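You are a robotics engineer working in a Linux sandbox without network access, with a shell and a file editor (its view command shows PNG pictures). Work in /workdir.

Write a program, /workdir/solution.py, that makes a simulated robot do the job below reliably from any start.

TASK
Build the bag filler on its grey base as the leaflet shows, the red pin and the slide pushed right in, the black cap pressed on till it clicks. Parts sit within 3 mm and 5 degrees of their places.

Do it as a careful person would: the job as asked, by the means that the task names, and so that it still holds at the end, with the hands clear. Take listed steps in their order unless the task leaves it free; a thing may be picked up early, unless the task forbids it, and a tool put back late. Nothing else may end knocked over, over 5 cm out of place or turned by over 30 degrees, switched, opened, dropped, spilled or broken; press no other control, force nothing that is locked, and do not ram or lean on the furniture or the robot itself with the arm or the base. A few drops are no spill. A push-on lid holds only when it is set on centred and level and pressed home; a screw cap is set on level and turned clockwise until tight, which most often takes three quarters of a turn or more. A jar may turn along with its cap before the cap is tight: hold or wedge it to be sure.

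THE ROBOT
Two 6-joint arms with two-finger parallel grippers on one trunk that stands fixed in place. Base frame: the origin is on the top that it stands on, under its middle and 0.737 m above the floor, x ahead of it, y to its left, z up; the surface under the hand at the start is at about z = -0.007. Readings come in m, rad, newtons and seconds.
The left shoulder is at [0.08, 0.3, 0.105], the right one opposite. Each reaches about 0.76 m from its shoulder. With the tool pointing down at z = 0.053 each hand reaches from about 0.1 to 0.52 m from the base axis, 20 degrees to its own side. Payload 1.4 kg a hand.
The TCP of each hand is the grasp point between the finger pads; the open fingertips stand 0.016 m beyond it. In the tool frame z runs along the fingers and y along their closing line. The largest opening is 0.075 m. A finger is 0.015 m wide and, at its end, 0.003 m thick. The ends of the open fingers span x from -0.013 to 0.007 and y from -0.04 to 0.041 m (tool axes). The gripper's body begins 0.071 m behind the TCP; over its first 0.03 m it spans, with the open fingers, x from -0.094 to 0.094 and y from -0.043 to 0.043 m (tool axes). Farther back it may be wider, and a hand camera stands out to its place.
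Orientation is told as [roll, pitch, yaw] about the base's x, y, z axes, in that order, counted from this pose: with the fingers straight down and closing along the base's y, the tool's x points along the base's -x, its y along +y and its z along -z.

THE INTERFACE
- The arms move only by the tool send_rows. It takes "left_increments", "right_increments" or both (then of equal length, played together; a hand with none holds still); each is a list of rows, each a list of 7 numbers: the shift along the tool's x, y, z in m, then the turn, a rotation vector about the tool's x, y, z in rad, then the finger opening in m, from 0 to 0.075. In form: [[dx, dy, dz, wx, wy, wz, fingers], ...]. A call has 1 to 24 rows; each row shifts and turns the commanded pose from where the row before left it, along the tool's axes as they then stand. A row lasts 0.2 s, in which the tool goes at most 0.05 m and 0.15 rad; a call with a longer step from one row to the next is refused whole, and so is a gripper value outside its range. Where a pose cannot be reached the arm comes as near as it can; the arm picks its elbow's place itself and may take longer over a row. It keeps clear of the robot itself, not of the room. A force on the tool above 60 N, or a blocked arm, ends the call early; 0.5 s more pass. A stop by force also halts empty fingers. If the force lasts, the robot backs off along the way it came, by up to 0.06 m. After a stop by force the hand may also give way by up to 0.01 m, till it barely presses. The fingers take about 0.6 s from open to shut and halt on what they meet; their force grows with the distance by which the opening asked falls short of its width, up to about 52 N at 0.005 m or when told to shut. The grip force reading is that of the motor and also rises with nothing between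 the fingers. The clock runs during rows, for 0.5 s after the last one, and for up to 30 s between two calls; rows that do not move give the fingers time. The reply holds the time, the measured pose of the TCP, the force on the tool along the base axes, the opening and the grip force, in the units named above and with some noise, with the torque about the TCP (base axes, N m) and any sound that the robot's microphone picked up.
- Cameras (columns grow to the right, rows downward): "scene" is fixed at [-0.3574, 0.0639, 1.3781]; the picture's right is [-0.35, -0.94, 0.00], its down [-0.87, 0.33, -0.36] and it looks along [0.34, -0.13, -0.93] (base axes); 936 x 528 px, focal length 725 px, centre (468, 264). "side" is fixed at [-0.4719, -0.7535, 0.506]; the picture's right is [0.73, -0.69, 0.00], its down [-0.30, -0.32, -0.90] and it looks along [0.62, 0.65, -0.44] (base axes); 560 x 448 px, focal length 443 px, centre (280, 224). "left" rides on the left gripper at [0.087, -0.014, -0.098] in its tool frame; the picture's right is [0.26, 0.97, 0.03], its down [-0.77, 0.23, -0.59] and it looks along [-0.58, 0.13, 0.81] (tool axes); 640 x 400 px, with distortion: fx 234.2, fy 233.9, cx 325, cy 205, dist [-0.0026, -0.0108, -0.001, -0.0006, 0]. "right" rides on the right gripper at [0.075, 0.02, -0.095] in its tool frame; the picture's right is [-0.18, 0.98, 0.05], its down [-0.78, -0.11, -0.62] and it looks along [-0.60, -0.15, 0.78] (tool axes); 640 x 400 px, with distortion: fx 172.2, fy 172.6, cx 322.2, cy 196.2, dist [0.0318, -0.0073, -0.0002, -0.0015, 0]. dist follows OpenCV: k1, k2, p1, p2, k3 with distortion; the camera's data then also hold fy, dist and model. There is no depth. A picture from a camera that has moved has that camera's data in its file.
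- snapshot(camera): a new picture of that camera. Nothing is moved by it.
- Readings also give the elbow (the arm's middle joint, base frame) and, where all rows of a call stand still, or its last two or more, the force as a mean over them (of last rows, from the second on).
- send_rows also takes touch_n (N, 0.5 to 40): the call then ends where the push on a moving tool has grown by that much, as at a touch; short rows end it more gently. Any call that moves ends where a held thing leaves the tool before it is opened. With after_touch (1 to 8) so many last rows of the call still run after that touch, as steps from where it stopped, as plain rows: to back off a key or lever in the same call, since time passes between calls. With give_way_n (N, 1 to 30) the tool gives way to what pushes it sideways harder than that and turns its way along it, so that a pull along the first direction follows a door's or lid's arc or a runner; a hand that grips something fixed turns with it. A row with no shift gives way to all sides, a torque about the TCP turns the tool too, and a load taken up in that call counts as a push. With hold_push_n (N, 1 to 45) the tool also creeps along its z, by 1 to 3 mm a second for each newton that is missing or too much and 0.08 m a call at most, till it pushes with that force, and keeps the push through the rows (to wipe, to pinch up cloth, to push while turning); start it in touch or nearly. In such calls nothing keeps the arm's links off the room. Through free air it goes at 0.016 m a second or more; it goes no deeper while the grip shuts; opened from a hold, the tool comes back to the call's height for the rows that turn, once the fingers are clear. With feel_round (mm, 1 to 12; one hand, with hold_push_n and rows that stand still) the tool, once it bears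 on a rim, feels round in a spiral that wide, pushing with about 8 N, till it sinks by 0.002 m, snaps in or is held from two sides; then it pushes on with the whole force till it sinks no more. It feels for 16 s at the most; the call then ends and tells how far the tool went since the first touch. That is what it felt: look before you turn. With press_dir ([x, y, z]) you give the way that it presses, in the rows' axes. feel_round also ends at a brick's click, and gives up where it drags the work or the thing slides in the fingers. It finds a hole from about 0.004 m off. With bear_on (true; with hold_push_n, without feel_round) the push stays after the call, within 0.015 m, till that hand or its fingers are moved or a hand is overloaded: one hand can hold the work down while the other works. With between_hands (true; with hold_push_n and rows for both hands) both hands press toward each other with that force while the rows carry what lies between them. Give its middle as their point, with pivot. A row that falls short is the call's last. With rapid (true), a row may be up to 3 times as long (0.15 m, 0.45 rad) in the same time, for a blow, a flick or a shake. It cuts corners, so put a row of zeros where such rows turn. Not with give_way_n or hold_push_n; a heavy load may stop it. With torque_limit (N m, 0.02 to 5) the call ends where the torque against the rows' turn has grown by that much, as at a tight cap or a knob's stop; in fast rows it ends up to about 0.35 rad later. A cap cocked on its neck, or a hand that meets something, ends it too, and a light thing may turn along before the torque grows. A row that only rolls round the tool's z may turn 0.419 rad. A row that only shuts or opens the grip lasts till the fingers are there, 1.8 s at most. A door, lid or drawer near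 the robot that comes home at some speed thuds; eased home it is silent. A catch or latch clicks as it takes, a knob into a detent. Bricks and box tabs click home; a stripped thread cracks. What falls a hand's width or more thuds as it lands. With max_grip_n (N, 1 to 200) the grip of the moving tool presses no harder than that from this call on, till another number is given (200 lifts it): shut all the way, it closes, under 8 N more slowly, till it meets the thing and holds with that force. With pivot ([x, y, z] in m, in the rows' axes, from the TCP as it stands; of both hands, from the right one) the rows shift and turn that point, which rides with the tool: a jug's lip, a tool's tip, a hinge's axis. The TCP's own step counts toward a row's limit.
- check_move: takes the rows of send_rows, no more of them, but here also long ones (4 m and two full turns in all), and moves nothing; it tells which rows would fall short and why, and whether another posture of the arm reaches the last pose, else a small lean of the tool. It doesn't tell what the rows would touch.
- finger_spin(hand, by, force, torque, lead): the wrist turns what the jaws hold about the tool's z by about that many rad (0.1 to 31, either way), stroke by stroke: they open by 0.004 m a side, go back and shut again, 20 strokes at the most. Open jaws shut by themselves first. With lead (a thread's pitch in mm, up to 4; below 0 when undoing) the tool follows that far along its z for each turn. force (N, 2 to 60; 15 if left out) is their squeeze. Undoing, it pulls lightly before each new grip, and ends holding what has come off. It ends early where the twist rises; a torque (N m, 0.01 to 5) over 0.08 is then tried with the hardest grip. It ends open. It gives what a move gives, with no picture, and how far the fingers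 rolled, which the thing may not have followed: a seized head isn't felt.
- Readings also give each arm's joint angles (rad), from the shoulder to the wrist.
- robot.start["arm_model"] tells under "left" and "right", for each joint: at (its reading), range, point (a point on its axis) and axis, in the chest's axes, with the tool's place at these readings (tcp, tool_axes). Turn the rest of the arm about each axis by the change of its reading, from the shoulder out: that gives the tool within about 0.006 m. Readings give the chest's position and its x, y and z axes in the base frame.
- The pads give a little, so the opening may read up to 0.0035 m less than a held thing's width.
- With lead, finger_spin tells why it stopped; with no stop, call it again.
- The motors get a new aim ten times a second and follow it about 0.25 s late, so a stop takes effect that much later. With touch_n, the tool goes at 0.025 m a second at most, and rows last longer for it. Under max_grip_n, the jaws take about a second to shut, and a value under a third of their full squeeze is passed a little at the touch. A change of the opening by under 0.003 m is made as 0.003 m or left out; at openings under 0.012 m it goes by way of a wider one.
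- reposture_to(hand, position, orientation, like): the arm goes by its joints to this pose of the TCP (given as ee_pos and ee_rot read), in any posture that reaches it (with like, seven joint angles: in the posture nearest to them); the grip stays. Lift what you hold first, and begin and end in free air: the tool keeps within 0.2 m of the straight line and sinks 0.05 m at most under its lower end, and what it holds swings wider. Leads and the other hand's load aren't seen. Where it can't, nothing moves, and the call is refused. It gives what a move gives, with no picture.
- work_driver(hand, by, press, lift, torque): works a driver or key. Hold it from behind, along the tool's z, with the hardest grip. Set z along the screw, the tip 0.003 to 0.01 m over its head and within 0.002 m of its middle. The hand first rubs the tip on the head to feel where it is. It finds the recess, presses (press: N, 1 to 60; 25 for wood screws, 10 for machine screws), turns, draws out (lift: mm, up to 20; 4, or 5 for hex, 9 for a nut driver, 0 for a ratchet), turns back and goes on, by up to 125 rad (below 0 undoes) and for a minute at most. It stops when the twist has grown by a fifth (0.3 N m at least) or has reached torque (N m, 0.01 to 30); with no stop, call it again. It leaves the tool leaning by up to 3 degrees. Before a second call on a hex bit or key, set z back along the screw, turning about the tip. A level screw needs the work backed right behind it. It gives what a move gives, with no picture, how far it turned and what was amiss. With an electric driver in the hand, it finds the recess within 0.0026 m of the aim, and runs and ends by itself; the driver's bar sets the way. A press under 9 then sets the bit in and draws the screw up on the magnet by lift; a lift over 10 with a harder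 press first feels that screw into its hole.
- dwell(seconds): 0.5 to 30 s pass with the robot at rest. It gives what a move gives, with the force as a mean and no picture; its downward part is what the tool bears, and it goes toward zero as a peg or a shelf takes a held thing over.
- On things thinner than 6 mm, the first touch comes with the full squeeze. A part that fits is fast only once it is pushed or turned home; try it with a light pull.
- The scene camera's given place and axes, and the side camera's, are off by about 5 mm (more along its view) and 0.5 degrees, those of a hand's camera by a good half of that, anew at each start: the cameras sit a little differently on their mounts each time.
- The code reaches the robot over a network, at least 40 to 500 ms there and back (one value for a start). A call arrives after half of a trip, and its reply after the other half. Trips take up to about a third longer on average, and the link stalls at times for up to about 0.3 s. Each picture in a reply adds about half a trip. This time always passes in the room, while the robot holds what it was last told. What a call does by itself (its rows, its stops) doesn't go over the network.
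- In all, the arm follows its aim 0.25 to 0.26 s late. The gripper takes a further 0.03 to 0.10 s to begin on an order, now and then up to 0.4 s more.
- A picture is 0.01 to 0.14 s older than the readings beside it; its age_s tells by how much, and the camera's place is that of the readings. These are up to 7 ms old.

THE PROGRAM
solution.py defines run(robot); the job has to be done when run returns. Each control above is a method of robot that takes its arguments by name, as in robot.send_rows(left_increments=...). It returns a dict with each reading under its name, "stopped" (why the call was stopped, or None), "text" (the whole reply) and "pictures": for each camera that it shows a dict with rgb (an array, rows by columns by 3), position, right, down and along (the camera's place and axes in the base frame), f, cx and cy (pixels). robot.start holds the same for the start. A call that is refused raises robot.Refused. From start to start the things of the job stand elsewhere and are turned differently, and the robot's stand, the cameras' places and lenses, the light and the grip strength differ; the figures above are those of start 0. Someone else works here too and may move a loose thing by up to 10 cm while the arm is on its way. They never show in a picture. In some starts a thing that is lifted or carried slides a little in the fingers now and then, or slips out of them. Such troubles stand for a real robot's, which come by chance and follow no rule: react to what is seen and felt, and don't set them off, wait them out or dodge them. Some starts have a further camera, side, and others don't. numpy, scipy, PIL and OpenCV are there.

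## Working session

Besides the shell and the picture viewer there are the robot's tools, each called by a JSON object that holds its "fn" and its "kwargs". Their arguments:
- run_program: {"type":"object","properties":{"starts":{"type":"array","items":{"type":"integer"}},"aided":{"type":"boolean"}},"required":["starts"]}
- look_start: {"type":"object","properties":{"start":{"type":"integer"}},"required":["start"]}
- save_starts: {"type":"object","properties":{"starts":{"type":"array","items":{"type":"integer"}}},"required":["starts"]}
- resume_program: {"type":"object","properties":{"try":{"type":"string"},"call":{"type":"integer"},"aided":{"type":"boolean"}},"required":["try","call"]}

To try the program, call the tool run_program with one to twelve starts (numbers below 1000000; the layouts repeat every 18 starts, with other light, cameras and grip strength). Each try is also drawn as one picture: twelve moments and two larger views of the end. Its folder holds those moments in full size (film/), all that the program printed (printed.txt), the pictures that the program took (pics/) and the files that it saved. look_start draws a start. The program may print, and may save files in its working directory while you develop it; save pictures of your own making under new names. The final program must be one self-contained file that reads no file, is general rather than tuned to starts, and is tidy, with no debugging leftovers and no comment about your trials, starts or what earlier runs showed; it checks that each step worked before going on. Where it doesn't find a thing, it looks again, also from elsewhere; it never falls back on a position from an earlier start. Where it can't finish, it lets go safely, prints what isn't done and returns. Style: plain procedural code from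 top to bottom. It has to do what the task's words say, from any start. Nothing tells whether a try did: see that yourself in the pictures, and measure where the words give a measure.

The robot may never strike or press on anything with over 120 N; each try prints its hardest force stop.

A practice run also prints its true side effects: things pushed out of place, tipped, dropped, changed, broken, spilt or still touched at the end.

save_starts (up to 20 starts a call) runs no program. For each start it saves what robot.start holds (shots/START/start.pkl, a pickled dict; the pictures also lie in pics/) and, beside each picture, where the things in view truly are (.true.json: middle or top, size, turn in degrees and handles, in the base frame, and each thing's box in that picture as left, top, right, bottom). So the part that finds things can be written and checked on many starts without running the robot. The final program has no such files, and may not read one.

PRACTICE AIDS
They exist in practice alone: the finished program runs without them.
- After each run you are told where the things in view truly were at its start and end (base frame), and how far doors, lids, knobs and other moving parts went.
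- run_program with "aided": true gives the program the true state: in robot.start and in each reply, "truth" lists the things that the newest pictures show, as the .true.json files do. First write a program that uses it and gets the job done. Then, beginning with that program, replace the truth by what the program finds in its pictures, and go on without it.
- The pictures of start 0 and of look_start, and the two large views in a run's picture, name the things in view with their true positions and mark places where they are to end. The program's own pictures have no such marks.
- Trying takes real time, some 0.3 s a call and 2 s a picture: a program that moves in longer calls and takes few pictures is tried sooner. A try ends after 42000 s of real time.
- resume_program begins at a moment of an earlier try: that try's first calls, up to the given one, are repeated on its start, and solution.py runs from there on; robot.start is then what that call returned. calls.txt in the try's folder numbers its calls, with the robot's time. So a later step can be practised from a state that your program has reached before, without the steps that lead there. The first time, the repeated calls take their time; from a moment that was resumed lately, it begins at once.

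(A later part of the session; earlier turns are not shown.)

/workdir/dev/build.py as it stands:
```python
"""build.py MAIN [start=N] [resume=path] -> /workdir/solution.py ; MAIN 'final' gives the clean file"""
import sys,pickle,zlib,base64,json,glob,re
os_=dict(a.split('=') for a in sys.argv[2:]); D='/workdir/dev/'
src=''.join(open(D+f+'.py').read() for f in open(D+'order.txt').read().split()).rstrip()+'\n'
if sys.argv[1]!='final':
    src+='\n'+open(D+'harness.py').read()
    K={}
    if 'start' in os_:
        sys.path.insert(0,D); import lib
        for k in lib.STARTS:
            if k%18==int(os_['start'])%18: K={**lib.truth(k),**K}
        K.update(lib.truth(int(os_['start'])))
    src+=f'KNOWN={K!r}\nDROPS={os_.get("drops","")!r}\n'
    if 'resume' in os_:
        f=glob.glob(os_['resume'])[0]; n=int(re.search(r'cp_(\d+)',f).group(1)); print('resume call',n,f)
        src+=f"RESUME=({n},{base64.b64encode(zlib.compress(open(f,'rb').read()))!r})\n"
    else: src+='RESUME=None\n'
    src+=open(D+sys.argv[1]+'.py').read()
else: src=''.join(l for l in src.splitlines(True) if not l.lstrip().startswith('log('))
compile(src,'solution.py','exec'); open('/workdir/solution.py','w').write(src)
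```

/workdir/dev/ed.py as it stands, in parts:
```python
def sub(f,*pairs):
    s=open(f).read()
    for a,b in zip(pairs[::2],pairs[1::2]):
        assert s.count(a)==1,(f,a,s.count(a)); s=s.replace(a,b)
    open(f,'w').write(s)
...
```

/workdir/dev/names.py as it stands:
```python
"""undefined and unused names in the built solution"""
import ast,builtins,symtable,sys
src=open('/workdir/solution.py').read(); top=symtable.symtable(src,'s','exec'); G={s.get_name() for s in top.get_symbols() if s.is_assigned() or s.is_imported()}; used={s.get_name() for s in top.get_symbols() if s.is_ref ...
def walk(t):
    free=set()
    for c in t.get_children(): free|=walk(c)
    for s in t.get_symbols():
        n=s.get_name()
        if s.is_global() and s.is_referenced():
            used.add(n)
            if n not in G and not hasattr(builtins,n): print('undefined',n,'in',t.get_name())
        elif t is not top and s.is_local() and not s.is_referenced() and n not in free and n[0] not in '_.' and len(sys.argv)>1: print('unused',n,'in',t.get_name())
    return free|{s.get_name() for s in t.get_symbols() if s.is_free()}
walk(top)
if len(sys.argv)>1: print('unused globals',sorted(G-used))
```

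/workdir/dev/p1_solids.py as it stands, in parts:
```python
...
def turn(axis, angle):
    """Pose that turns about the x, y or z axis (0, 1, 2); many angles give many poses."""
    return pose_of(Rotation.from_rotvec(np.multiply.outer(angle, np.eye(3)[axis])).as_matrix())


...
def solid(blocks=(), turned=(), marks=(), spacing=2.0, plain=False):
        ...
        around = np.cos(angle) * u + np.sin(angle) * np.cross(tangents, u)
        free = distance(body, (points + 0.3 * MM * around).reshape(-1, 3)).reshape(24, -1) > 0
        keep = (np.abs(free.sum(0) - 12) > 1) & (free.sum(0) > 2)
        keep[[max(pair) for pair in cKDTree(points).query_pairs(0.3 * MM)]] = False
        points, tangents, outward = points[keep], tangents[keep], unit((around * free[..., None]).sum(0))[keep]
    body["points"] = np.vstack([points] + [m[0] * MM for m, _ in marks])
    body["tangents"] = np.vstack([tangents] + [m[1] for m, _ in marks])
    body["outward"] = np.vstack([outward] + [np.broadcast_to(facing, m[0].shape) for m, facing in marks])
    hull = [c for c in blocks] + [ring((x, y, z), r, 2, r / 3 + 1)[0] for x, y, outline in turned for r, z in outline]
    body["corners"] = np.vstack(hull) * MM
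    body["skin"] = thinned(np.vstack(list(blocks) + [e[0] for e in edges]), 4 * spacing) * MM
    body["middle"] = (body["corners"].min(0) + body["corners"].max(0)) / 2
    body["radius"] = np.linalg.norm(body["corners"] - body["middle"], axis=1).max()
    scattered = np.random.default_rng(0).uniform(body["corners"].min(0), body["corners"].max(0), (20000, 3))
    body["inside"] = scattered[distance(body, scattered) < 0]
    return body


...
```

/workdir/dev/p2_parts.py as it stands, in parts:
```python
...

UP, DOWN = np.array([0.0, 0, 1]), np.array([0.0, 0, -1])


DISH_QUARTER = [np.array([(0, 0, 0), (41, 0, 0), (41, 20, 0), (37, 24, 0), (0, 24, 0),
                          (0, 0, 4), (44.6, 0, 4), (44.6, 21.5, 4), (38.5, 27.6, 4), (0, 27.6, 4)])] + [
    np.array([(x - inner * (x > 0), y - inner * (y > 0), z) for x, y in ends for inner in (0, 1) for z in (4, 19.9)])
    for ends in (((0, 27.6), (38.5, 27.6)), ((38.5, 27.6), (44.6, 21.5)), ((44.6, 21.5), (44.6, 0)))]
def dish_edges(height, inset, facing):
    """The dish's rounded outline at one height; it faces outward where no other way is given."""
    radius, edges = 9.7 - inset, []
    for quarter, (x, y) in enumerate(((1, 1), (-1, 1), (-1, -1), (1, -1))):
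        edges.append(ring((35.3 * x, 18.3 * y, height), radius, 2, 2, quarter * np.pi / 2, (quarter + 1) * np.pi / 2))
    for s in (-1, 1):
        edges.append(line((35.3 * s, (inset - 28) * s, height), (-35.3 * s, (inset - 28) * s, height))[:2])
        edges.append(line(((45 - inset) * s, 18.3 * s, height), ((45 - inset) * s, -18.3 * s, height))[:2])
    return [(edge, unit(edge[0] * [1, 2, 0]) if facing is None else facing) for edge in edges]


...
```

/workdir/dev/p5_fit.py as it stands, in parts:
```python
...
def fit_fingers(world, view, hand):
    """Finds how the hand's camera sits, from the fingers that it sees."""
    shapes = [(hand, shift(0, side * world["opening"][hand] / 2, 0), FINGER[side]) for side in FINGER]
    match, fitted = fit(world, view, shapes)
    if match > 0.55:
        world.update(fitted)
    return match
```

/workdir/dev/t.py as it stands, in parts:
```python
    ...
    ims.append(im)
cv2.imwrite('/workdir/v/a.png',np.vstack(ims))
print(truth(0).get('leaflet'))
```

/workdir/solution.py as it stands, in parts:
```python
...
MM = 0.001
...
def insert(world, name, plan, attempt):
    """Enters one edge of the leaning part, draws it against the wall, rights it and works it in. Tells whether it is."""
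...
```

```bash
cd /workdir; sed -n 1179,1403p solution.py
```

```text
# ---------------------------------------------------------------- where each part goes and how it may be held

def about_z(count):
    return turn(2, np.arange(count) * 2 * np.pi / count)


def grips(point, heading, width, most, cost=0.0, best=0, frame=np.eye(4)):
    """Ways to pinch a point (mm), closing along a heading in the frame's xy plane, tilted by up to most degrees."""
    level = shift(np.array(point) * MM) @ frame @ turn(2, np.radians(heading - 90)) @ turn(1, np.pi)
    return [{"pose": level @ turn(2, flip) @ turn(1, np.radians(tilt)) @ shift(0, 0, -depth * MM), "width": width * MM,
             "opening": min(75, width + spare) * MM, "cost": cost + extra + ((abs(tilt) - best) / 45) ** 2}
            for flip in (0, np.pi) for tilt in range(-most, most + 1, 8)
            for depth, spare, extra in ((8, 22, 0), (8, 13, 0.2), (11, 10, 0.7))]


def place(parent, origin, depth, symmetry, holds, axes=np.eye(4), way=UP, tip=0, lean=0, reach=0,
          sides=((1, 1, 0), (1, -1, 0), (-1, 1, 0), (-1, -1, 0)), push=((0, 0, 0), DOWN, 0), shorts=(0,)):
    """A part's pose on its parent and how it gets there; mm, degrees and newtons.

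    It comes in against the way, over the depth. Its leading end lies at the height tip and enters leaning toward one
    of the sides, where its edge has that reach (below 0 for a sleeve). It is let go short of its place, by as little of
    the shorts as there is room for, and then pushed home: at a point, in a direction and with a force."""
    return {"parent": parent, "pose": shift(np.array(origin) * MM) @ axes, "depth": depth * MM, "way": np.array(way),
            "turns": about_z(symmetry), "grips": sum(holds, []), "tip": UP * tip * MM, "lean": np.radians(lean),
            "reach": reach * MM, "sides": unit(np.array(sides, float)), "button": np.array(push[0]) * MM,
            "push": np.array(push[1], float), "force": push[2], "shorts": shift(-np.outer(shorts, push[1]) * MM)}


PARTS = {
    "dish": place("base", (20, -42, 12), 3.3, 2, [grips((x, 0, 15), 90, 56, 48, abs(x) / 40) for x in (0, -22, 22)]
                  + [grips((44.5, 0, 15), 0, 1, 48, 1.2), grips((0, 27.5, 15), 90, 1, 48, 1.2)], lean=4, reach=48),
    "column": place("base", (-55, 35, 12), 48, 2,
                    [grips((0, 0, 132), heading, 20, 80, best=25) for heading in (0, 90)]
                    + [grips((0, 0, z), heading, 20, 96, cost, 60) for z, cost in ((80, 0.3), (68, 0.6)) for heading in (0, 90)],
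                    lean=6, reach=14),
    "pin": place("base", (-55, 3.7, 34), 39, 36,
                 [grips((0, 0, z), 0, 18, 72, cost, 25, turn(0, np.pi / 2)) for z, cost in ((6, 0), (3, 0.2))]
                 + [grips((0, 0, 27), 90, 54, 0, 2, 0, turn(0, np.pi / 2))],
                 turn(0, -np.pi / 2), (0, -1, 0), tip=54, push=((0, 0, 0), UP, 3), shorts=(3, 6, 9, 12, 16, 20)),
    "head": place("column", (0, 0, 85), 51, 1,
                  [grips((0, 0, 62), 0, 30.8, 48, 1.5), grips((0, 0, 48), 90, 30.8, 56, 2)]
                  + [grips((x, y, 45), 0, 7.7, 48, cost) for x, y, cost in ((46.5, -27, 0), (46.5, 27, 1), (104.2, -20, 0.5))],
                  tip=22.2, lean=6, reach=-14),
    "cap": place("column", (0, 0, 158), 10, 24, [grips((0, 0, 12), 90, 28, 48)], lean=6, reach=-6,
                 push=((0, 0, 14), DOWN, 48)),
    "spout": place("head", (75.3, -77.2, -27), 34, 24, [grips((0, 0, 46), 90, 54, 56)], lean=3, reach=16),
    "slide": place("head", (75.3, 0.6, 31.8), 20.7, 1, [grips((0, -51, 33), 90, 11, 48), grips((0, -51, 33), 0, 26.6, 48, 0.5)],
                   lean=4, reach=24, sides=((1, 0, 0), (-1, 0, 0)), push=((0, -57, 25), (0, 1, 0), 3), shorts=(5,)),
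    "cover": place("head", (75.3, 0, 54.2), 10.3, 2, [grips((0, 0, 17.5), heading, 47.2, 48) for heading in range(0, 180, 20)]),
    "hopper": place("cover", (0, 0, 5.1), 17, 24, [grips((46.6, 0, 76), 0, 3, 56)], lean=3, reach=20),
    "lid": place("hopper", (0, 0, 77.7), 6.3, 24, [grips((0, 0, 22), 90, 20, 48)], lean=2, reach=43),
}
TURNING_GRIPS = {name: sum([grips(*pinch, 180, 1, 120) for pinch in pinches], []) for name, pinches in {
    "dish": [((0, 0, 7), 90, 56)], "head": [((0, 0, 35), 90, 30.8), ((104.2, 0, 42), 0, 7.7)], "cap": [((0, 0, 4), 90, 28)],
    "spout": [((0, 0, 12), 90, 32)], "slide": [((0, -10, 8), 0, 48.4), ((0, -51, 33), 90, 11)],
    "cover": [((0, 0, 2), 90, 60), ((0, 0, 15), 0, 47.2)], "hopper": [((0, 0, 10), 90, 40.4)], "lid": [((0, 0, 20), 90, 20)]}.items()}
RETREAT = shift(np.outer([0, 0.015, 0.045], DOWN))
BACK = RETREAT[-1]
HOVER = 0.02


def symmetry(name):
    return 4 if name == "column" else len(PARTS[name]["turns"]) if name in PARTS else 1


def rest_poses(name):
    """The ways in which the thing can lie on a level top, the upright one first."""
    body = BODY[name]
    if name not in PARTS:
        return [np.eye(4)]
    middle, downs = body["inside"].mean(0), [DOWN]
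    faces = ConvexHull(body["corners"]).equations
    heights = -faces @ np.r_[middle, 1]
    for down, height in sorted(zip(faces[:, :3], heights), key=lambda face: face[1]):
        rocked = unit(down + 0.15 * unit(np.cross(down, np.random.default_rng(0).normal(size=(40, 3)))))
        steady_there = (((body["corners"] - middle) @ rocked.T).max(0) > height - 0.25 * MM).all()
        if steady_there and (apply(about_z(symmetry(name)), np.array(downs)) @ down).max() < 0.97:
            downs.append(down)
    poses = [pose_of(Rotation.align_vectors([DOWN], [down])[0].as_matrix()) for down in downs]
    return [shift(0, 0, -apply(pose, body["corners"])[:, 2].min()) @ pose for pose in poses]


def goal_of(world, name):
    """Where the part belongs; a parent that is not built yet counts as built."""
    parent = PARTS[name]["parent"]
    below = where(world, parent) if parent in world["built"] else goal_of(world, parent)
    return below @ PARTS[name]["pose"]


def way_out(world, name):
    return where(world, "base")[:3, :3] @ PARTS[name]["way"]


def entries(world, name):
    """The poses in which the part may be let go at its place, the lifts that take it out of there, and their costs."""
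    part, goal, way = PARTS[name], goal_of(world, name), way_out(world, name)
    poses = goal @ part["shorts"]
    out = (poses - goal)[:, :3, 3] @ way
    return poses, np.outer(part["depth"] - out + HOVER, way), (out / 0.011) ** 3


def usable_grips(world, hand, name):
    """The grips in which nothing but the pads touches the part; there are further ones for a part that has tipped over.

    They cost more where the fingers pass close by it, and where the camera misses what lies before its leading end."""
    part, body, result = PARTS[name], [(BODY[name], np.eye(4))], []
    view, before = view_of(world["robot"].start["pictures"][hand]), part["tip"] - 0.025 * part["way"] @ part["pose"][:3, :3]
    for grip in part["grips"] + (TURNING_GRIPS.get(name, []) if where(world, name)[2, 2] < 0.5 else []):
        shut, wide = (hand_balls(world, hand, opening) for opening in (grip["width"] + 5 * MM, grip["opening"]))
        beside = gaps(body, apply(grip["pose"] @ RETREAT, wide[:, :3]), wide[:, 3]).min()
        clear = gaps(body, apply(grip["pose"], shut[:, :3]), shut[:, 3])
        if beside > MM and clear > 0.3 * MM:
            sees = in_picture(view, project(view, apply(inv(grip["pose"] @ world["mount"][hand]), [before])))[0]
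            extra = shortage(beside, 6 * MM) + 4 * shortage(clear, 1.5 * MM) + 1.2 * (not sees)
            result.append({**grip, "hand": hand, "cost": grip["cost"] + extra})
    return result


def shortage(gap, ample):
    return np.maximum(1 - gap / ample, 0) ** 2


def failure_costs(world, hand, tools):
    """A cost for tool poses that are like those at which something has failed."""
    return sum(2.5 * np.exp(-2 * (((tools - pose) * [1, 1, 1, 15]) ** 2).sum((1, 2))) for pose in world["failed"][hand])


def tool_costs(world, grip, tools, lifts, things, spare, margin):
    """What it costs to work at each tool pose, and to draw back or to lift from there; inf without reach or room."""
    hand, stages = grip["hand"], np.concatenate([tools @ RETREAT[:, None], [shift(lifts) @ tools, tools]])
    joints = joints_for(root(world, hand), stages)
    slack, strain = joint_room(joints - joint_error(world, hand)).min(0), (joints[0] / [4, 3, 9, 9, 1.5, 3.5]) ** 2
    free = np.tile(np.where(slack > spare, 1.0, -1.0), (len(stages), 1))
    wide, shut = (hand_balls(world, hand, grip[key]) for key in ("opening", "width"))
    for stage in (0, 2, 3, 1, 4):
        left = free.min(0) > margin
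        if left.any():
            free[stage, left] = room(world, hand, joints[stage, left], wide if stage < len(RETREAT) else shut, things)
    costs = (strain.sum(1) + 3 * np.maximum(0.25 - slack, 0) + shortage(free[1::2].min(0), 0.012)
             + 1.5 * shortage(free.min(0), 0.005) + 4 * (free.min(0) < MM) + failure_costs(world, hand, tools))
    return np.where(free.min(0) > margin, costs, np.inf)


def work_costs(world, name, holds, poses, lifts, spare=0.08, margin=MM):
    """What it costs to hold the part at the poses and move it by their lifts; by grip, pose and symmetric turn."""
    things, turns = surroundings(world, [name]), PARTS[name]["turns"]
    costs, kinds = np.zeros((len(holds), len(poses), len(turns))), [(grip["hand"], grip["opening"]) for grip in holds]
    for kind in set(kinds):
        alike = [i for i in range(len(holds)) if kinds[i] == kind]
        for some in np.array_split(alike, min(len(alike), costs[alike].size // 1500 + 1)):
            tools = poses[:, None] @ turns @ np.array([holds[i]["pose"] for i in some])[:, None, None]
            moves = np.broadcast_to(np.reshape(lifts, (-1, 1, 3)), tools.shape[:3] + (3,))
            costs[some] = tool_costs(world, holds[some[0]], tools.reshape(-1, 4, 4), moves.reshape(-1, 3), things,
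                                     spare, margin).reshape(tools.shape[:3])
    return costs


def free_spots(world, name, any_side=False):
    """Some poses in which the part can be set down on free table within reach, on its handiest side or on any."""
    body, things, rests, result = BODY[name], surroundings(world, [name])[:-1], rest_poses(name), []
    spots = np.array([(x, y, 0) for x in np.arange(0.14, 0.57, 0.03) for y in np.arange(-0.21, 0.61, 0.03)])
    spots = spots[(spots[:, 1] > world["rightmost"]) & (np.linalg.norm(np.abs(spots) - shoulder("left"), axis=1) < 0.52)]
    for rest in rests if any_side else [rests[name in ("head", "pin")]]:
        poses = shift(spots)[:, None] @ about_z(12) @ shift(-apply(rest, body["middle"]) * [1, 1, 0]) @ rest
        poses = where(world, "table") @ world["dice"].permutation(poses.reshape(-1, 4, 4))
        skin = apply(rest, np.vstack([body["skin"], body["inside"][:200]]))
        footprint = apply(inv(rest), thinned(np.vstack([skin, skin * [1, 1, 0]]), 0.015))
        free = gaps(things, apply(poses, footprint), 0.0, 0.025)
        result.append(poses[np.argsort(-free)[:min(120, (free > 0.016).sum())]])
    return np.concatenate(result) @ world["dice"].choice(about_z(symmetry(name)), sum(map(len, result)))


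def detour_costs(world, name, holds, taking, giving, spots, shun):
    """By grip and spot, the cost of setting the part down there and taking it on to its place with one or two new grips."""
    count, prices = min(120, 900 // len(PARTS[name]["turns"])), np.array([grip["cost"] for grip in holds])
    some = np.unique([np.argsort(np.minimum(costs, 99) + world["dice"].uniform(0, 1.5, len(holds)))[:count] for costs in (taking, giving)])
    there = np.full((len(holds), len(spots)), np.inf)
    there[some] = work_costs(world, name, [holds[i] for i in some], spots, UP * 0.04).min(2) + 1.5
    for _ in range(2):
        onward = (there + giving[:, None]).min(0)
        giving = np.minimum(giving, (there + onward).min(1) + prices + 2)
    for point in shun:
        onward += 30 * shortage(np.linalg.norm(apply(spots, BODY[name]["corners"]) - point, axis=2).min(1), 0.15)
    return taking[:, None] + there + onward


def plan_carry(world, name, shun=()):
    """The best way to take the part to its place, or to a spot from which a new grip can take it on.

    With points to shun, it is always a spot, far from them. Gives the cost, which is inf where there is no way, the
    grip, the symmetric turn of the part that goes with it, and the spot if there is one."""
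    holds = [grip for hand in HANDS for grip in usable_grips(world, hand, name)]
    prices, (poses, lifts, outs) = np.array([grip["cost"] for grip in holds]), entries(world, name)
    lift = UP * 0.05 if world["parent"][name] == "table" else lifts[0]
    here = work_costs(world, name, holds, where(world, name)[None], lift, 0.06, -4 * MM)[:, 0]
    taking = here.min(1) + prices
    endwise = [abs(PARTS[name]["way"] @ (PARTS[name]["pose"] @ grip["pose"])[:3, 1]) > 0.9 for grip in holds]
    for spare in (0.08, 0.045, 0.015):
        giving = 1.5 * ((work_costs(world, name, holds, poses, lifts, spare).min(2) + outs).min(1) + prices)
        giving[endwise] = np.inf
        if np.isfinite(giving.min()):
            break
    best = (here.min(1) + giving).argmin()
    cost, stop = np.inf if len(shun) else here[best].min() + giving[best], []
    for any_side, extra in ((False, 3.5), (True, 10)):
        spots = free_spots(world, name, any_side) if cost > taking.min() + giving.min() + extra else []
        totals = detour_costs(world, name, holds, taking, giving, spots, shun) if len(spots) else np.array(np.inf)
        totals = totals + any_side * WEIGHT.get(name, 0)
        if totals.min() < cost:
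            cost, best, stop = totals.min(), totals.min(1).argmin(), spots[[totals.min(0).argmin()]]
    return {"cost": cost, "hand": holds[best]["hand"], "grip": holds[best], "lift": lift, "spots": stop,
            "twist": PARTS[name]["turns"][here[best].argmin()]}


def destination(world, name, plan, poses, lifts, prices=0):
    """The best of the poses for letting go of the part as it is now held, or None. Turns the part's frame to suit."""
    grip = {**plan["grip"], "pose": inv(world["value"][name])}
    costs = work_costs(world, name, [grip], poses, lifts, 0.01, -1.5 * MM)[0] + np.reshape(prices, (-1, 1))
    pose, twist = np.unravel_index(costs.argmin(), costs.shape)
    if not np.isfinite(costs.min()):
        return None
    world["value"][name] = world["value"][name] @ inv(PARTS[name]["turns"][twist])
    return poses[pose]
```

```bash
cd /workdir/dev; export OMP_NUM_THREADS=1 OPENBLAS_NUM_THREADS=1; python3 - <<'E'
from ed import sub
sub('p2_parts.py','''(inset - 28) * s, height))[:2])''','''(inset - 28) * s, height)))''','''-18.3 * s, height))[:2])''','''-18.3 * s, height)))''',
'''np.array([0.0, 0, -1])


DISH_QUARTER''','''np.array([0.0, 0, -1])
DISH_QUARTER''')
sub('p1_solids.py','[c for c in blocks]','list(blocks)')
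sub('p5_fit.py','''        world.update(fitted)
    return match
''','''        world.update(fitted)
''')
sub('p9_grips.py','best=0, frame=np.eye(4)):','best=0, axes=np.eye(4)):',"along a heading in the frame's xy plane","along a heading in the xy plane of the axes",'* MM) @ frame @ turn(2','* MM) @ axes @ turn(2')
E
python3 build.py final; python3 names.py; grep -n -B3 "^# -----" ../solution.py | grep -v "^--" | awk 'length($0)>6' | cut -c1-90 | head -40; python3 -m pyflakes ../solution.py 2>&1 | head; awk 'length>135' ../solution.py | wc -l; python3 -c "
import sys,time; sys.path.insert(0,'/workdir'); t=time.time(); import solution; print(time.time()-t)"; rm -rf /workdir/__pycache__; cp p*.py bak14/; cp ../solution.py bak14/final.py; md5sum ../solution.py
```

```text
11-MM = 0.001
14:# ---------------------------------------------------------------- poses
58-    return np.concatenate([other[..., :3, 3] - pose[..., :3, 3], turned.as_rotvec()], -
61:# ---------------------------------------------------------------- solids
208-    return seen
211:# ---------------------------------------------------------------- the things, in mm, 
288-    *[([box(20, 100, y - 105, y + 105, -10, 22), box(20, 100, y - 42, y + 42, 22, 70)]
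291:# ---------------------------------------------------------------- the arms
355-    return pose_of(axes, reply[hand + "_ee_pos"])
358:# ---------------------------------------------------------------- pictures
404-    return offsets, peak * middle ** 2 / (middle ** 2 + 3.0 ** 2)
407:# ---------------------------------------------------------------- what is believed ab
592-    return list(zip(ARM_LINKS, link_poses(root(world, hand), true_joints(world, hand))
595:# ---------------------------------------------------------------- fitting known shape
742-        world.update(fitted)
745:# ---------------------------------------------------------------- room to move
899-    return None
902:# ---------------------------------------------------------------- moving
1076-    return send(world, hand, aims_for(world, hand, joints, leads))
1079:# ---------------------------------------------------------------- looking
1173-    return None
1176:# ---------------------------------------------------------------- where each part go
1398-    return poses[pose]
1401:# ---------------------------------------------------------------- finding things any
1663-    return best[0] if best[1] else 0.0
1666:# ---------------------------------------------------------------- keeping track of w
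1799-    return False
1802:# ---------------------------------------------------------------- taking and setting
1928-    lose(world, name, "had to be set down where it was")
1931:# ---------------------------------------------------------------- putting a part in 
2028-    set_down(world, name, plan)
2031:# ---------------------------------------------------------------- checking a part an
2162-    return seen and (push_home(world, name) if pushed else misfit(world, name) < leew
2165:# ---------------------------------------------------------------- the job
python3.13: No module named pyflakes
4
0.7675764560699463
00a1353441bc5685c5871406644e95fd  ../solution.py
```

{"fn": "run_program", "kwargs": {"starts": [300,301,302,303,304,305,306,307,308]}}

```text
start 300: the program ran to its end; ended at 989 s after 482 calls; force stops 0; side effects: none; picture: runs/045_start300/film.png
truly, at the start (base frame, m): filler base middle [0.31, 0.108, 0.024], turned -83.0 degrees; spill dish middle [0.126, -0.007, 0.004], turned -95.0 degrees; filler column middle [0.436, 0.44, 0.086], turned 95.0 degrees; red locking pin middle [0.268, 0.435, 0.018], turned -91.0 degrees; filler head middle [0.325, 0.379, 0.034], turned -108.0 degrees; bag spout middle [0.321, -0.107, 0.021], turned 75.0 degrees; portion slide middle [0.14, -0.167, 0.015], turned -126.0 degrees; slide cover middle [0.456, 0.108, 0.005], turned 2.0 degrees; cracker hopper middle [0.529, -0.219, 0.036], turned 81.0 degrees; hopper lid middle [0.452, -0.089, 0.008], turned -100.0 degrees; column cap middle [0.176, 0.187, 0.001], turned 59.0 degrees; filler parts board middle [0.366, 0.364, 0.009], turned -91.0 degrees; insulating bar middle [0.297, -0.36, 0.0], turned -5.0 degrees; black arm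 grip middle [0.435, -0.467, 0.002], turned -36.0 degrees; jaw cover middle [0.255, -0.43, -0.001], turned -15.0 degrees; brass terminal nut middle [0.302, -0.501, 0.0], turned -116.0 degrees
truly, at the end (base frame, m): filler base middle [0.31, 0.108, 0.024], turned -84.0 degrees; spill dish middle [0.271, 0.082, 0.016], turned -83.0 degrees; filler column middle [0.339, 0.165, 0.09], turned 96.0 degrees; red locking pin middle [0.333, 0.166, 0.028], turned -87.0 degrees; filler head middle [0.316, 0.116, 0.123], turned -84.0 degrees; bag spout middle [0.271, 0.082, 0.09], turned 128.0 degrees; portion slide middle [0.354, 0.09, 0.143], turned -84.0 degrees; slide cover middle [0.348, 0.09, 0.155], turned -84.0 degrees; cracker hopper middle [0.347, 0.089, 0.192], turned 115.0 degrees; hopper lid middle [0.347, 0.088, 0.241], turned -124.0 degrees; column cap middle [0.339, 0.165, 0.173], turned 140.0 degrees
the bag filler is built

start 301: the program ran to its end; ended at 865 s after 305 calls; force stops 0; side effects: none; picture: runs/045_start301/film.png
truly, at the start (base frame, m): filler base middle [0.335, 0.063, 0.027], turned -99.0 degrees; spill dish middle [0.175, 0.0, 0.007], turned -167.0 degrees; filler column middle [0.521, 0.19, 0.089], turned 78.0 degrees; red locking pin middle [0.316, 0.369, 0.021], turned -96.0 degrees; filler head middle [0.455, 0.505, 0.026], turned -157.0 degrees; bag spout middle [0.111, 0.087, 0.024], turned 155.0 degrees; portion slide middle [0.228, -0.16, 0.018], turned -170.0 degrees; slide cover middle [0.47, 0.022, 0.008], turned 65.0 degrees; cracker hopper middle [0.387, -0.236, 0.039], turned 92.0 degrees; hopper lid middle [0.373, -0.097, 0.011], turned -100.0 degrees; column cap middle [0.196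, 0.222, 0.004], turned -77.0 degrees; filler parts board middle [0.407, 0.289, 0.012], turned -96.0 degrees; insulating bar middle [0.277, -0.377, 0.003], turned -6.0 degrees; black arm grip middle [0.436, -0.506, 0.006], turned -115.0 degrees; jaw cover middle [0.252, -0.456, 0.003], turned -9.0 degrees; brass terminal nut middle [0.136, -0.486, 0.004], turned -90.0 degrees
truly, at the end (base frame, m): filler base middle [0.335, 0.063, 0.027], turned -99.0 degrees; spill dish middle [0.291, 0.05, 0.019], turned -100.0 degrees; filler column middle [0.518, 0.188, 0.089], turned 59.0 degrees; red locking pin middle [0.315, 0.37, 0.021], turned -97.0 degrees; filler head middle [0.455, 0.505, 0.026], turned -157.0 degrees; bag spout middle [0.111, 0.087, 0.024], turned 155.0 degrees; portion slide middle [0.228, -0.16, 0.018], turned -170.0 degrees; slide cover middle [0.47, 0.022, 0.008], turned 65.0 degrees; cracker hopper middle [0.387, -0.236, 0.039], turned 92.0 degrees; hopper lid middle [0.373, -0.097, 0.011], turned -100.0 degrees; column cap middle [0.196, 0.222, 0.004], turned -77.0 degrees
not in place: column, pin, head, cap, spout, slide, cover, hopper, lid

start 302: the program ran to its end; ended at 1166 s after 495 calls; force stops 0; side effects: none; picture: runs/045_start302/film.png
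truly, at the start (base frame, m): filler base middle [0.319, 0.174, 0.024], turned -99.0 degrees; spill dish middle [0.232, -0.017, 0.004], turned -124.0 degrees; filler column middle [0.457, 0.6, 0.078], turned 94.0 degrees; red locking pin middle [0.278, 0.478, 0.018], turned -94.0 degrees; filler head middle [0.435, 0.421, 0.034], turned 46.0 degrees; bag spout middle [0.151, 0.05, 0.021], turned 90.0 degrees; portion slide middle [0.159, -0.189, 0.015], turned 82.0 degrees; slide cover middle [0.465, 0.177, 0.005], turned -98.0 degrees; cracker hopper middle [0.415, -0.219, 0.036], turned -62.0 degrees; hopper lid middle [0.366, -0.077, 0.008], turned -100.0 degrees; column cap middle [0.171, 0.423, 0.001], turned -8.0 degrees; insulating bar middle [0.256, -0.329, 0.0], turned -8.0 degrees; black arm grip middle [0.455, -0.434, 0.003], turned -112.0 degrees; brass terminal nut middle [0.265, -0.473, 0.001], turned -73.0 degrees; jaw cover middle [0.21, -0.413, 0.0], turned 17.0 degrees; filler parts board middle [0.372, 0.401, 0.009], turned -94.0 degrees
truly, at the end (base frame, m): filler base middle [0.319, 0.174, 0.024], turned -99.0 degrees; spill dish middle [0.274, 0.161, 0.016], turned -98.0 degrees; filler column middle [0.362, 0.223, 0.09], turned 81.0 degrees; red locking pin middle [0.356, 0.225, 0.028], turned -102.0 degrees; filler head middle [0.327, 0.181, 0.123], turned -99.0 degrees; bag spout middle [0.274, 0.162, 0.092], turned 154.0 degrees; portion slide middle [0.356, 0.146, 0.144], turned -99.0 degrees; slide cover middle [0.349, 0.147, 0.156], turned 81.0 degrees; cracker hopper middle [0.349, 0.146, 0.193], turned -7.0 degrees; hopper lid middle [0.349, 0.145, 0.242], turned -63.0 degrees; column cap middle [0.362, 0.222, 0.173], turned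 -108.0 degrees
the bag filler is built

start 303: the program ran to its end; ended at 1254 s after 563 calls; force stops 0; side effects: none; picture: runs/045_start303/film.png
truly, at the start (base frame, m): filler base middle [0.304, 0.033, 0.025], turned -173.0 degrees; spill dish middle [0.46, 0.066, 0.005], turned -84.0 degrees; filler column middle [0.558, 0.34, 0.079], turned -141.0 degrees; red locking pin middle [0.165, 0.334, 0.019], turned -74.0 degrees; filler head middle [0.272, 0.296, 0.035], turned -88.0 degrees; bag spout middle [0.34, -0.089, 0.022], turned 28.0 degrees; portion slide middle [0.332, -0.286, 0.016], turned -173.0 degrees; slide cover middle [0.157, -0.129, 0.006], turned -168.0 degrees; cracker hopper middle [0.585, -0.199, 0.037], turned -168.0 degrees; hopper lid middle [0.467, -0.097, 0.009], turned -77.0 degrees; column cap middle [0.089, 0.14, 0.002], turned -2.0 degrees; insulating bar middle [0.373, -0.394, 0.001], turned 41.0 degrees; filler parts board middle [0.279, 0.293, 0.01], turned -74.0 degrees; black arm grip middle [0.556, -0.372, 0.004], turned -40.0 degrees; jaw cover middle [0.411, -0.479, 0.0], turned 12.0 degrees; brass terminal nut middle [0.453, -0.547, 0.002], turned -119.0 degrees
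truly, at the end (base frame, m): filler base middle [0.304, 0.033, 0.025], turned -173.0 degrees; spill dish middle [0.279, 0.072, 0.017], turned 8.0 degrees; filler column middle [0.363, 0.005, 0.091], turned -173.0 degrees; red locking pin middle [0.362, 0.011, 0.029], turned -4.0 degrees; filler head middle [0.313, 0.027, 0.124], turned -173.0 degrees; bag spout middle [0.278, 0.071, 0.092], turned 6.0 degrees; portion slide middle [0.288, -0.011, 0.144], turned -173.0 degrees; slide cover middle [0.287, -0.005, 0.156], turned -173.0 degrees; cracker hopper middle [0.285, -0.006, 0.193], turned -133.0 degrees; hopper lid middle [0.285, -0.006, 0.242], turned -53.0 degrees; column cap middle [0.362, 0.005, 0.174], turned -70.0 degrees
the bag filler is built

start 304: the program ran to its end; ended at 1244 s after 545 calls; force stops 0; side effects: none; picture: runs/045_start304/film.png
truly, at the start (base frame, m): filler base middle [0.328, 0.112, 0.026], turned -100.0 degrees; spill dish middle [0.161, 0.004, 0.006], turned 35.0 degrees; filler column middle [0.384, 0.537, 0.08], turned -139.0 degrees; red locking pin middle [0.316, 0.431, 0.02], turned -94.0 degrees; filler head middle [0.393, 0.345, 0.036], turned -100.0 degrees; bag spout middle [0.28, -0.079, 0.023], turned 8.0 degrees; portion slide middle [0.283, -0.199, 0.017], turned 3.0 degrees; slide cover middle [0.471, 0.05, 0.007], turned -38.0 degrees; cracker hopper middle [0.499, -0.245, 0.038], turned -24.0 degrees; hopper lid middle [0.439, -0.105, 0.01], turned -87.0 degrees; column cap middle [0.17, 0.247, 0.003], turned -33.0 degrees; filler parts board middle [0.41, 0.354, 0.011], turned -94.0 degrees; black arm grip middle [0.429, -0.39, 0.005], turned -112.0 degrees; insulating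 bar middle [0.279, -0.32, 0.002], turned -36.0 degrees; jaw cover middle [0.286, -0.422, 0.002], turned -15.0 degrees; brass terminal nut middle [0.301, -0.516, 0.003], turned -58.0 degrees
truly, at the end (base frame, m): filler base middle [0.276, 0.146, 0.026], turned -100.0 degrees; spill dish middle [0.231, 0.133, 0.018], turned 79.0 degrees; filler column middle [0.32, 0.193, 0.092], turned -100.0 degrees; red locking pin middle [0.315, 0.194, 0.03], turned -97.0 degrees; filler head middle [0.284, 0.153, 0.125], turned -100.0 degrees; bag spout middle [0.231, 0.133, 0.093], turned 57.0 degrees; portion slide middle [0.313, 0.117, 0.145], turned -100.0 degrees; slide cover middle [0.306, 0.118, 0.157], turned -100.0 degrees; cracker hopper middle [0.306, 0.117, 0.194], turned 28.0 degrees; hopper lid middle [0.306, 0.116, 0.243], turned -96.0 degrees; column cap middle [0.32, 0.192, 0.175], turned -26.0 degrees
the bag filler is built

start 305: the program ran to its end; ended at 916 s after 336 calls; force stops 0; side effects: none; picture: runs/045_start305/film.png
truly, at the start (base frame, m): filler base middle [0.32, 0.232, 0.024], turned -85.0 degrees; spill dish middle [0.13, 0.15, 0.004], turned 82.0 degrees; filler column middle [0.365, 0.39, 0.086], turned -146.0 degrees; red locking pin middle [0.256, 0.557, 0.018], turned -88.0 degrees; filler head middle [0.418, 0.594, 0.032], turned 101.0 degrees; bag spout middle [0.358, -0.031, 0.021], turned 23.0 degrees; portion slide middle [0.127, -0.011, 0.015], turned 140.0 degrees; slide cover middle [0.464, 0.232, 0.005], turned 15.0 degrees; cracker hopper middle [0.545, -0.065, 0.036], turned 164.0 degrees; hopper lid middle [0.455, 0.096, 0.008], turned -106.0 degrees; column cap middle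 [0.145, 0.41, 0.001], turned 69.0 degrees; jaw cover middle [0.341, -0.3, -0.001], turned 1.0 degrees; insulating bar middle [0.343, -0.214, 0.0], turned -7.0 degrees; black arm grip middle [0.511, -0.254, 0.002], turned -63.0 degrees; brass terminal nut middle [0.33, -0.407, 0.0], turned -78.0 degrees; filler parts board middle [0.357, 0.491, 0.009], turned -88.0 degrees
truly, at the end (base frame, m): filler base middle [0.271, 0.339, 0.028], turned -153.0 degrees; spill dish middle [0.235, 0.367, 0.021], turned 27.0 degrees; filler column middle [0.336, 0.33, 0.094], turned 27.0 degrees; red locking pin middle [0.324, 0.353, 0.031], turned -144.0 degrees; filler head middle [0.418, 0.595, 0.032], turned 101.0 degrees; bag spout middle [0.358, -0.031, 0.021], turned 23.0 degrees; portion slide middle [0.127, -0.011, 0.015], turned 140.0 degrees; slide cover middle [0.464, 0.232, 0.005], turned 15.0 degrees; cracker hopper middle [0.545, -0.065, 0.036], turned 164.0 degrees; hopper lid middle [0.455, 0.096, 0.008], turned -106.0 degrees; column cap middle [0.145, 0.41, 0.001], turned 69.0 degrees
not in place: pin, head, cap, spout, slide, cover, hopper, lid

start 306: the program ran to its end; ended at 1075 s after 506 calls; force stops 0; side effects: none; picture: runs/045_start306/film.png
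truly, at the start (base frame, m): filler base middle [0.242, -0.124, 0.023], turned 76.0 degrees; spill dish middle [0.046, -0.147, 0.003], turned 15.0 degrees; filler column middle [0.049, 0.138, 0.077], turned -128.0 degrees; red locking pin middle [0.223, 0.253, 0.017], turned -96.0 degrees; filler head middle [0.339, 0.193, 0.033], turned 24.0 degrees; bag spout middle [-0.031, -0.45, 0.02], turned -32.0 degrees; portion slide middle [0.215, -0.292, 0.014], turned -145.0 degrees; slide cover middle [0.392, -0.024, 0.004], turned 1.0 degrees; cracker hopper middle [0.276, -0.45, 0.035], turned -26.0 degrees; hopper lid middle [0.335, -0.289, 0.007], turned -90.0 degrees; column cap middle [0.194, 0.131, 0.008], turned 12.0 degrees; filler parts board middle [0.313, 0.173, 0.008], turned -96.0 degrees; filler leaflet middle [0.541, -0.133, 0.126], turned -95.0 degrees; insulating bar middle [0.206, -0.556, -0.001], turned -3.0 degrees; black arm grip middle [0.372, -0.63, 0.001], turned -97.0 degrees; jaw cover middle [0.187, -0.627, -0.002], turned -6.0 degrees
truly, at the end (base frame, m): filler base middle [0.242, -0.124, 0.023], turned 76.0 degrees; spill dish middle [0.288, -0.115, 0.015], turned 75.0 degrees; filler column middle [0.195, -0.168, 0.089], turned 76.0 degrees; red locking pin middle [0.2, -0.17, 0.027], turned 64.0 degrees; filler head middle [0.233, -0.13, 0.122], turned 76.0 degrees; bag spout middle [0.288, -0.115, 0.09], turned 59.0 degrees; portion slide middle [0.207, -0.093, 0.142], turned 76.0 degrees; slide cover middle [0.213, -0.095, 0.154], turned 76.0 degrees; cracker hopper middle [0.214, -0.094, 0.191], turned 62.0 degrees; hopper lid middle [0.215, -0.092, 0.24], turned -44.0 degrees; column cap middle [0.195, -0.167, 0.172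], turned 26.0 degrees
the bag filler is built

start 307: the program ran to its end; ended at 1273 s after 556 calls; force stops 0; side effects: none; picture: runs/045_start307/film.png
truly, at the start (base frame, m): filler base middle [0.248, 0.185, 0.021], turned -81.0 degrees; spill dish middle [0.39, 0.224, 0.001], turned -98.0 degrees; filler column middle [0.325, 0.657, 0.075], turned -163.0 degrees; red locking pin middle [0.153, 0.521, 0.015], turned -85.0 degrees; filler head middle [0.255, 0.429, 0.031], turned -120.0 degrees; bag spout middle [0.041, 0.107, 0.018], turned 58.0 degrees; portion slide middle [0.275, -0.023, 0.012], turned 12.0 degrees; slide cover middle [0.381, -0.039, 0.002], turned 176.0 degrees; cracker hopper middle [0.531, -0.109, 0.033], turned 123.0 degrees; hopper lid middle [0.417, 0.073, 0.005], turned -93.0 degrees; column cap middle [0.137, 0.401, 0.006], turned 10.0 degrees; jaw cover middle [0.36, -0.311, -0.004], turned 10.0 degrees; brass terminal nut middle [0.371, -0.362, -0.002], turned -82.0 degrees; insulating bar middle [0.389, -0.219, -0.003], turned 11.0 degrees; filler leaflet middle [0.567, 0.268, 0.124], turned -80.0 degrees; black arm grip middle [0.561, -0.245, 0.0], turned -81.0 degrees
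truly, at the end (base frame, m): filler base middle [0.25, 0.188, 0.021], turned -83.0 degrees; spill dish middle [0.211, 0.162, 0.013], turned -83.0 degrees; filler column middle [0.278, 0.246, 0.087], turned 97.0 degrees; red locking pin middle [0.272, 0.246, 0.025], turned -82.0 degrees; filler head middle [0.256, 0.197, 0.12], turned -83.0 degrees; bag spout middle [0.211, 0.162, 0.088], turned 139.0 degrees; portion slide middle [0.294, 0.172, 0.14], turned -83.0 degrees; slide cover middle [0.288, 0.17, 0.152], turned -82.0 degrees; cracker hopper middle [0.288, 0.169, 0.189], turned 164.0 degrees; hopper lid middle [0.289, 0.167, 0.238], turned -160.0 degrees; column cap middle [0.278, 0.245, 0.17], turned -117.0 degrees
the column has slipped out of the fingers
the bag filler is built

start 308: the program ran to its end; ended at 1031 s after 499 calls; force stops 0; side effects: none; picture: runs/045_start308/film.png
truly, at the start (base frame, m): filler base middle [0.338, 0.083, 0.026], turned -102.0 degrees; spill dish middle [0.314, -0.229, 0.006], turned 61.0 degrees; filler column middle [0.5, 0.419, 0.088], turned 123.0 degrees; red locking pin middle [0.373, 0.423, 0.02], turned -102.0 degrees; filler head middle [0.38, 0.279, 0.03], turned 170.0 degrees; bag spout middle [0.168, -0.041, 0.023], turned -120.0 degrees; portion slide middle [0.159, -0.163, 0.017], turned -170.0 degrees; slide cover middle [0.459, -0.024, 0.007], turned -105.0 degrees; cracker hopper middle [0.461, -0.285, 0.038], turned -136.0 degrees; hopper lid middle [0.352, -0.077, 0.01], turned -124.0 degrees; column cap middle [0.201, 0.366, 0.003], turned 27.0 degrees; filler parts board middle [0.455, 0.334, 0.011], turned -102.0 degrees; insulating bar middle [0.234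, -0.374, 0.002], turned -20.0 degrees; black arm grip middle [0.446, -0.493, 0.004], turned -60.0 degrees; jaw cover middle [0.221, -0.436, 0.001], turned -24.0 degrees; brass terminal nut middle [0.173, -0.485, 0.002], turned -66.0 degrees
truly, at the end (base frame, m): filler base middle [0.338, 0.081, 0.026], turned -103.0 degrees; spill dish middle [0.292, 0.072, 0.018], turned 77.0 degrees; filler column middle [0.384, 0.126, 0.092], turned 77.0 degrees; red locking pin middle [0.379, 0.129, 0.029], turned -106.0 degrees; filler head middle [0.346, 0.087, 0.125], turned -103.0 degrees; bag spout middle [0.293, 0.07, 0.093], turned -58.0 degrees; portion slide middle [0.373, 0.051, 0.145], turned -103.0 degrees; slide cover middle [0.366, 0.052, 0.157], turned -103.0 degrees; cracker hopper middle [0.366, 0.05, 0.194], turned -106.0 degrees; hopper lid middle [0.365, 0.048, 0.243], turned -138.0 degrees; column cap middle [0.384, 0.126, 0.175], turned -46.0 degrees
the bag filler is built
```

View /workdir/runs/045_start305/film.png

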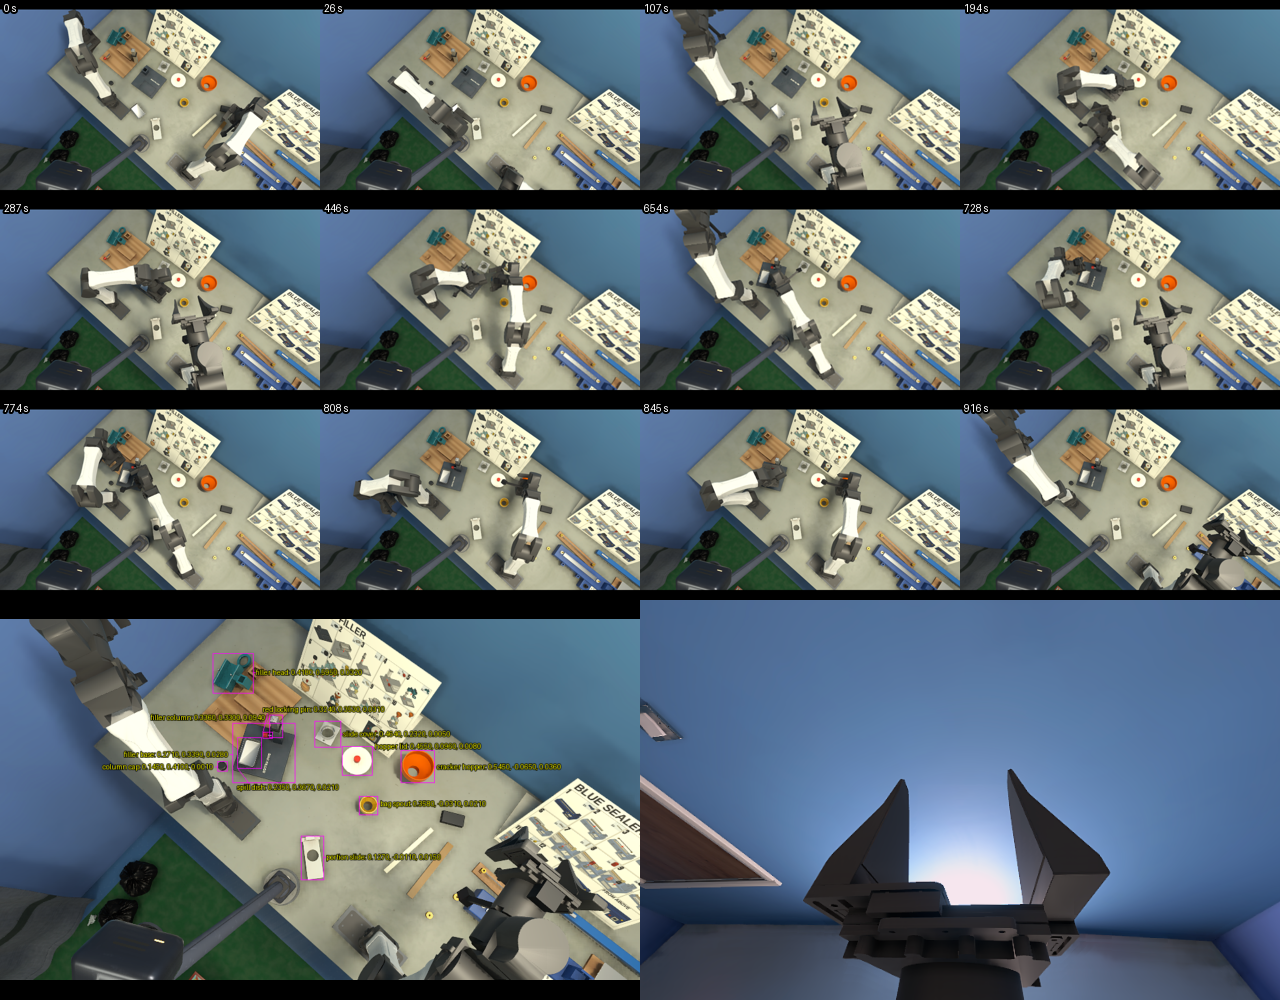

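View /workdir/runs/045_start301/film.png

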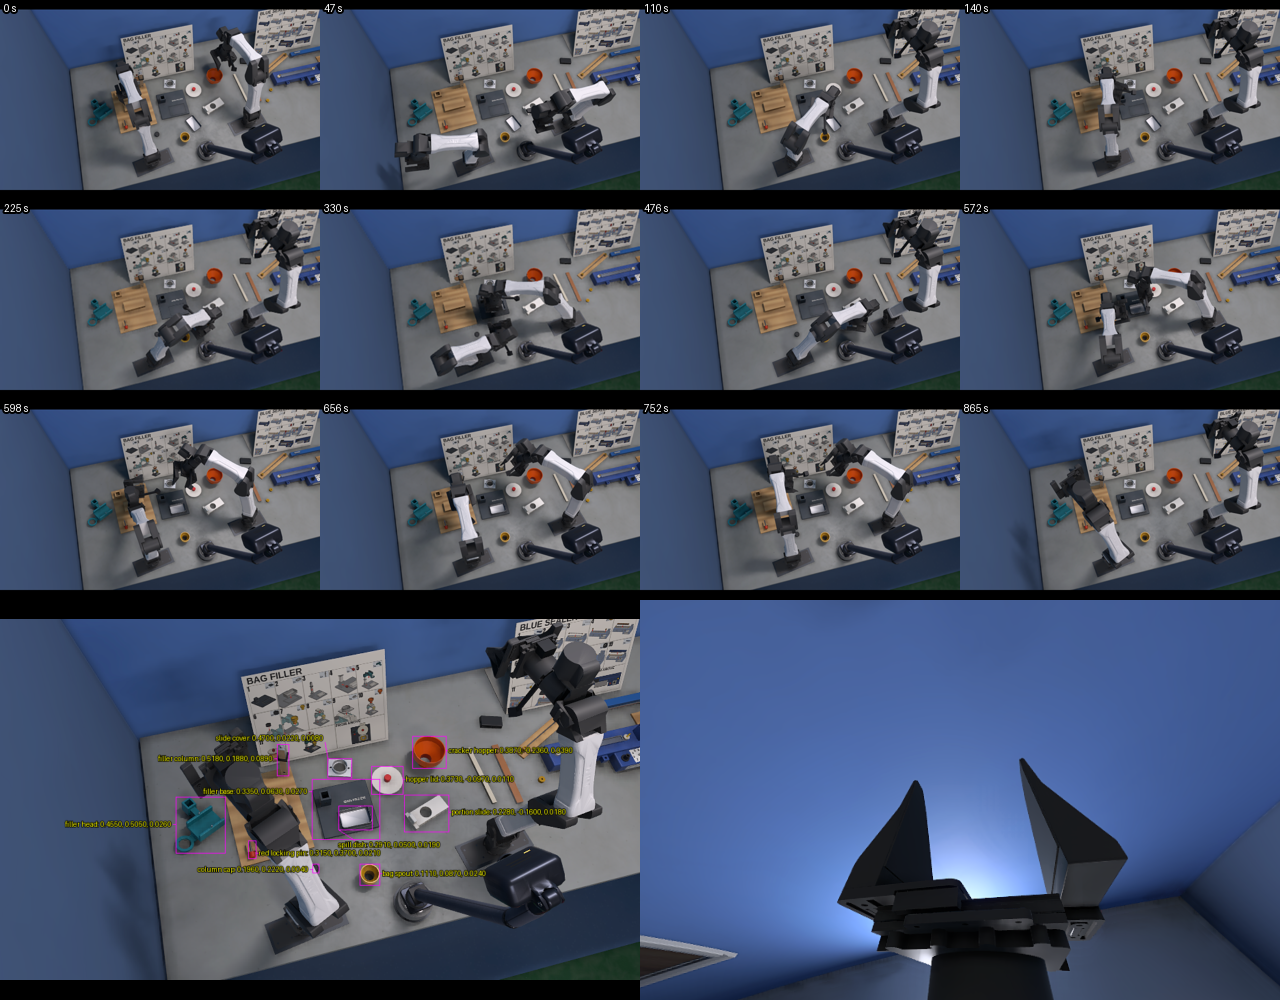

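```bash
cd /workdir/runs; ls 045_start305 045_start305/pics | head -20; ls 045_start305/pics | wc -l; head -5 045_start305/calls.txt | cut -c1-300; ls 045_start305/pics | grep scene | grep png | tr '\n' ' '
```

```text
045_start305:
calls.txt
film
film.png
pics
printed.txt
solution.py

045_start305/pics:
000_left.json
000_left.png
000_right.json
000_right.png
000_scene.json
000_scene.png
000_side.json
000_side.png
001_scene.json
001_scene.png
006_left.json
252
1 0.6 s snapshot
2 4.5 s send_rows
3 8.2 s send_rows
4 11.7 s send_rows
5 12.1 s snapshot
000_scene.png 001_scene.png 010_scene.png 016_scene.png 022_scene.png 029_scene.png 035_scene.png 052_scene.png 106_scene.png 138_scene.png 181_scene.png 306_scene.png 309_scene.png 312_scene.png 323_scene.png 327_scene.png 333_scene.png 336_scene.png 339_scene.png 342_scene.png 345_scene.png 348_scene.png 351_scene.png 354_scene.png 357_scene.png 360_scene.png 363_scene.png 367_scene.png 371_scene.png 374_scene.png 
```

```bash
cd /workdir/dev; cat > sheet.py <<'E'
"""sheet.py RUN first last [cols] [width] : contact sheet of a run's own pictures"""
import sys,glob,cv2,numpy as np,json
r=glob.glob(f'/workdir/runs/{sys.argv[1]}*')[0]; sel=sys.argv[2]; cols=int(sys.argv[3]); W=int(sys.argv[4]); ims=[]
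want=set()
for s in sel.split(','):
    a=s.split('-'); want|=set(range(int(a[0]),int(a[-1])+1))
for f in sorted(glob.glob(r+'/pics/*.png')):
    n=f.split('/')[-1][:-4]
    if int(n.split('_')[0]) in want and ('scene' not in n or len(sys.argv)>5):
        im=cv2.imread(f); im=cv2.resize(((im/255)**0.75*255).astype('u1'),(W,W*5//8),interpolation=cv2.INTER_AREA)
        cv2.putText(im,n,(4,16),0,0.5,(0,0,0),3); cv2.putText(im,n,(4,16),0,0.5,(0,255,255),1); ims.append(im)
while len(ims)%cols: ims.append(np.zeros_like(ims[0]))
cv2.imwrite('/workdir/v/a.png',np.vstack([np.hstack(ims[i:i+cols]) for i in range(0,len(ims),cols)])); print(len(ims))
E
ls ../runs/045_start305/pics | grep png | awk -F_ '$1>180 && $1<310' | sed 's/.png//; s/_left/l/; s/_right/r/; s/_scene/s/' | tr '\n' ' '; cat ../runs/045_start305/pics/205*.json ../runs/045_start305/pics/206*.json 2>/dev/null | tr -d ' \n' | cut -c1-500; python3 sheet.py 045_start305 182-245 5 320
```

```text
181s 184l 190l 192l 196l 198l 202l 204r 209l 212l 214l 216l 221l 222l 223r 232l 240l 245l 256r 263r 274r 279r 290r 296r 298l 299r 302l 305r 306s 308l 309s 20
```

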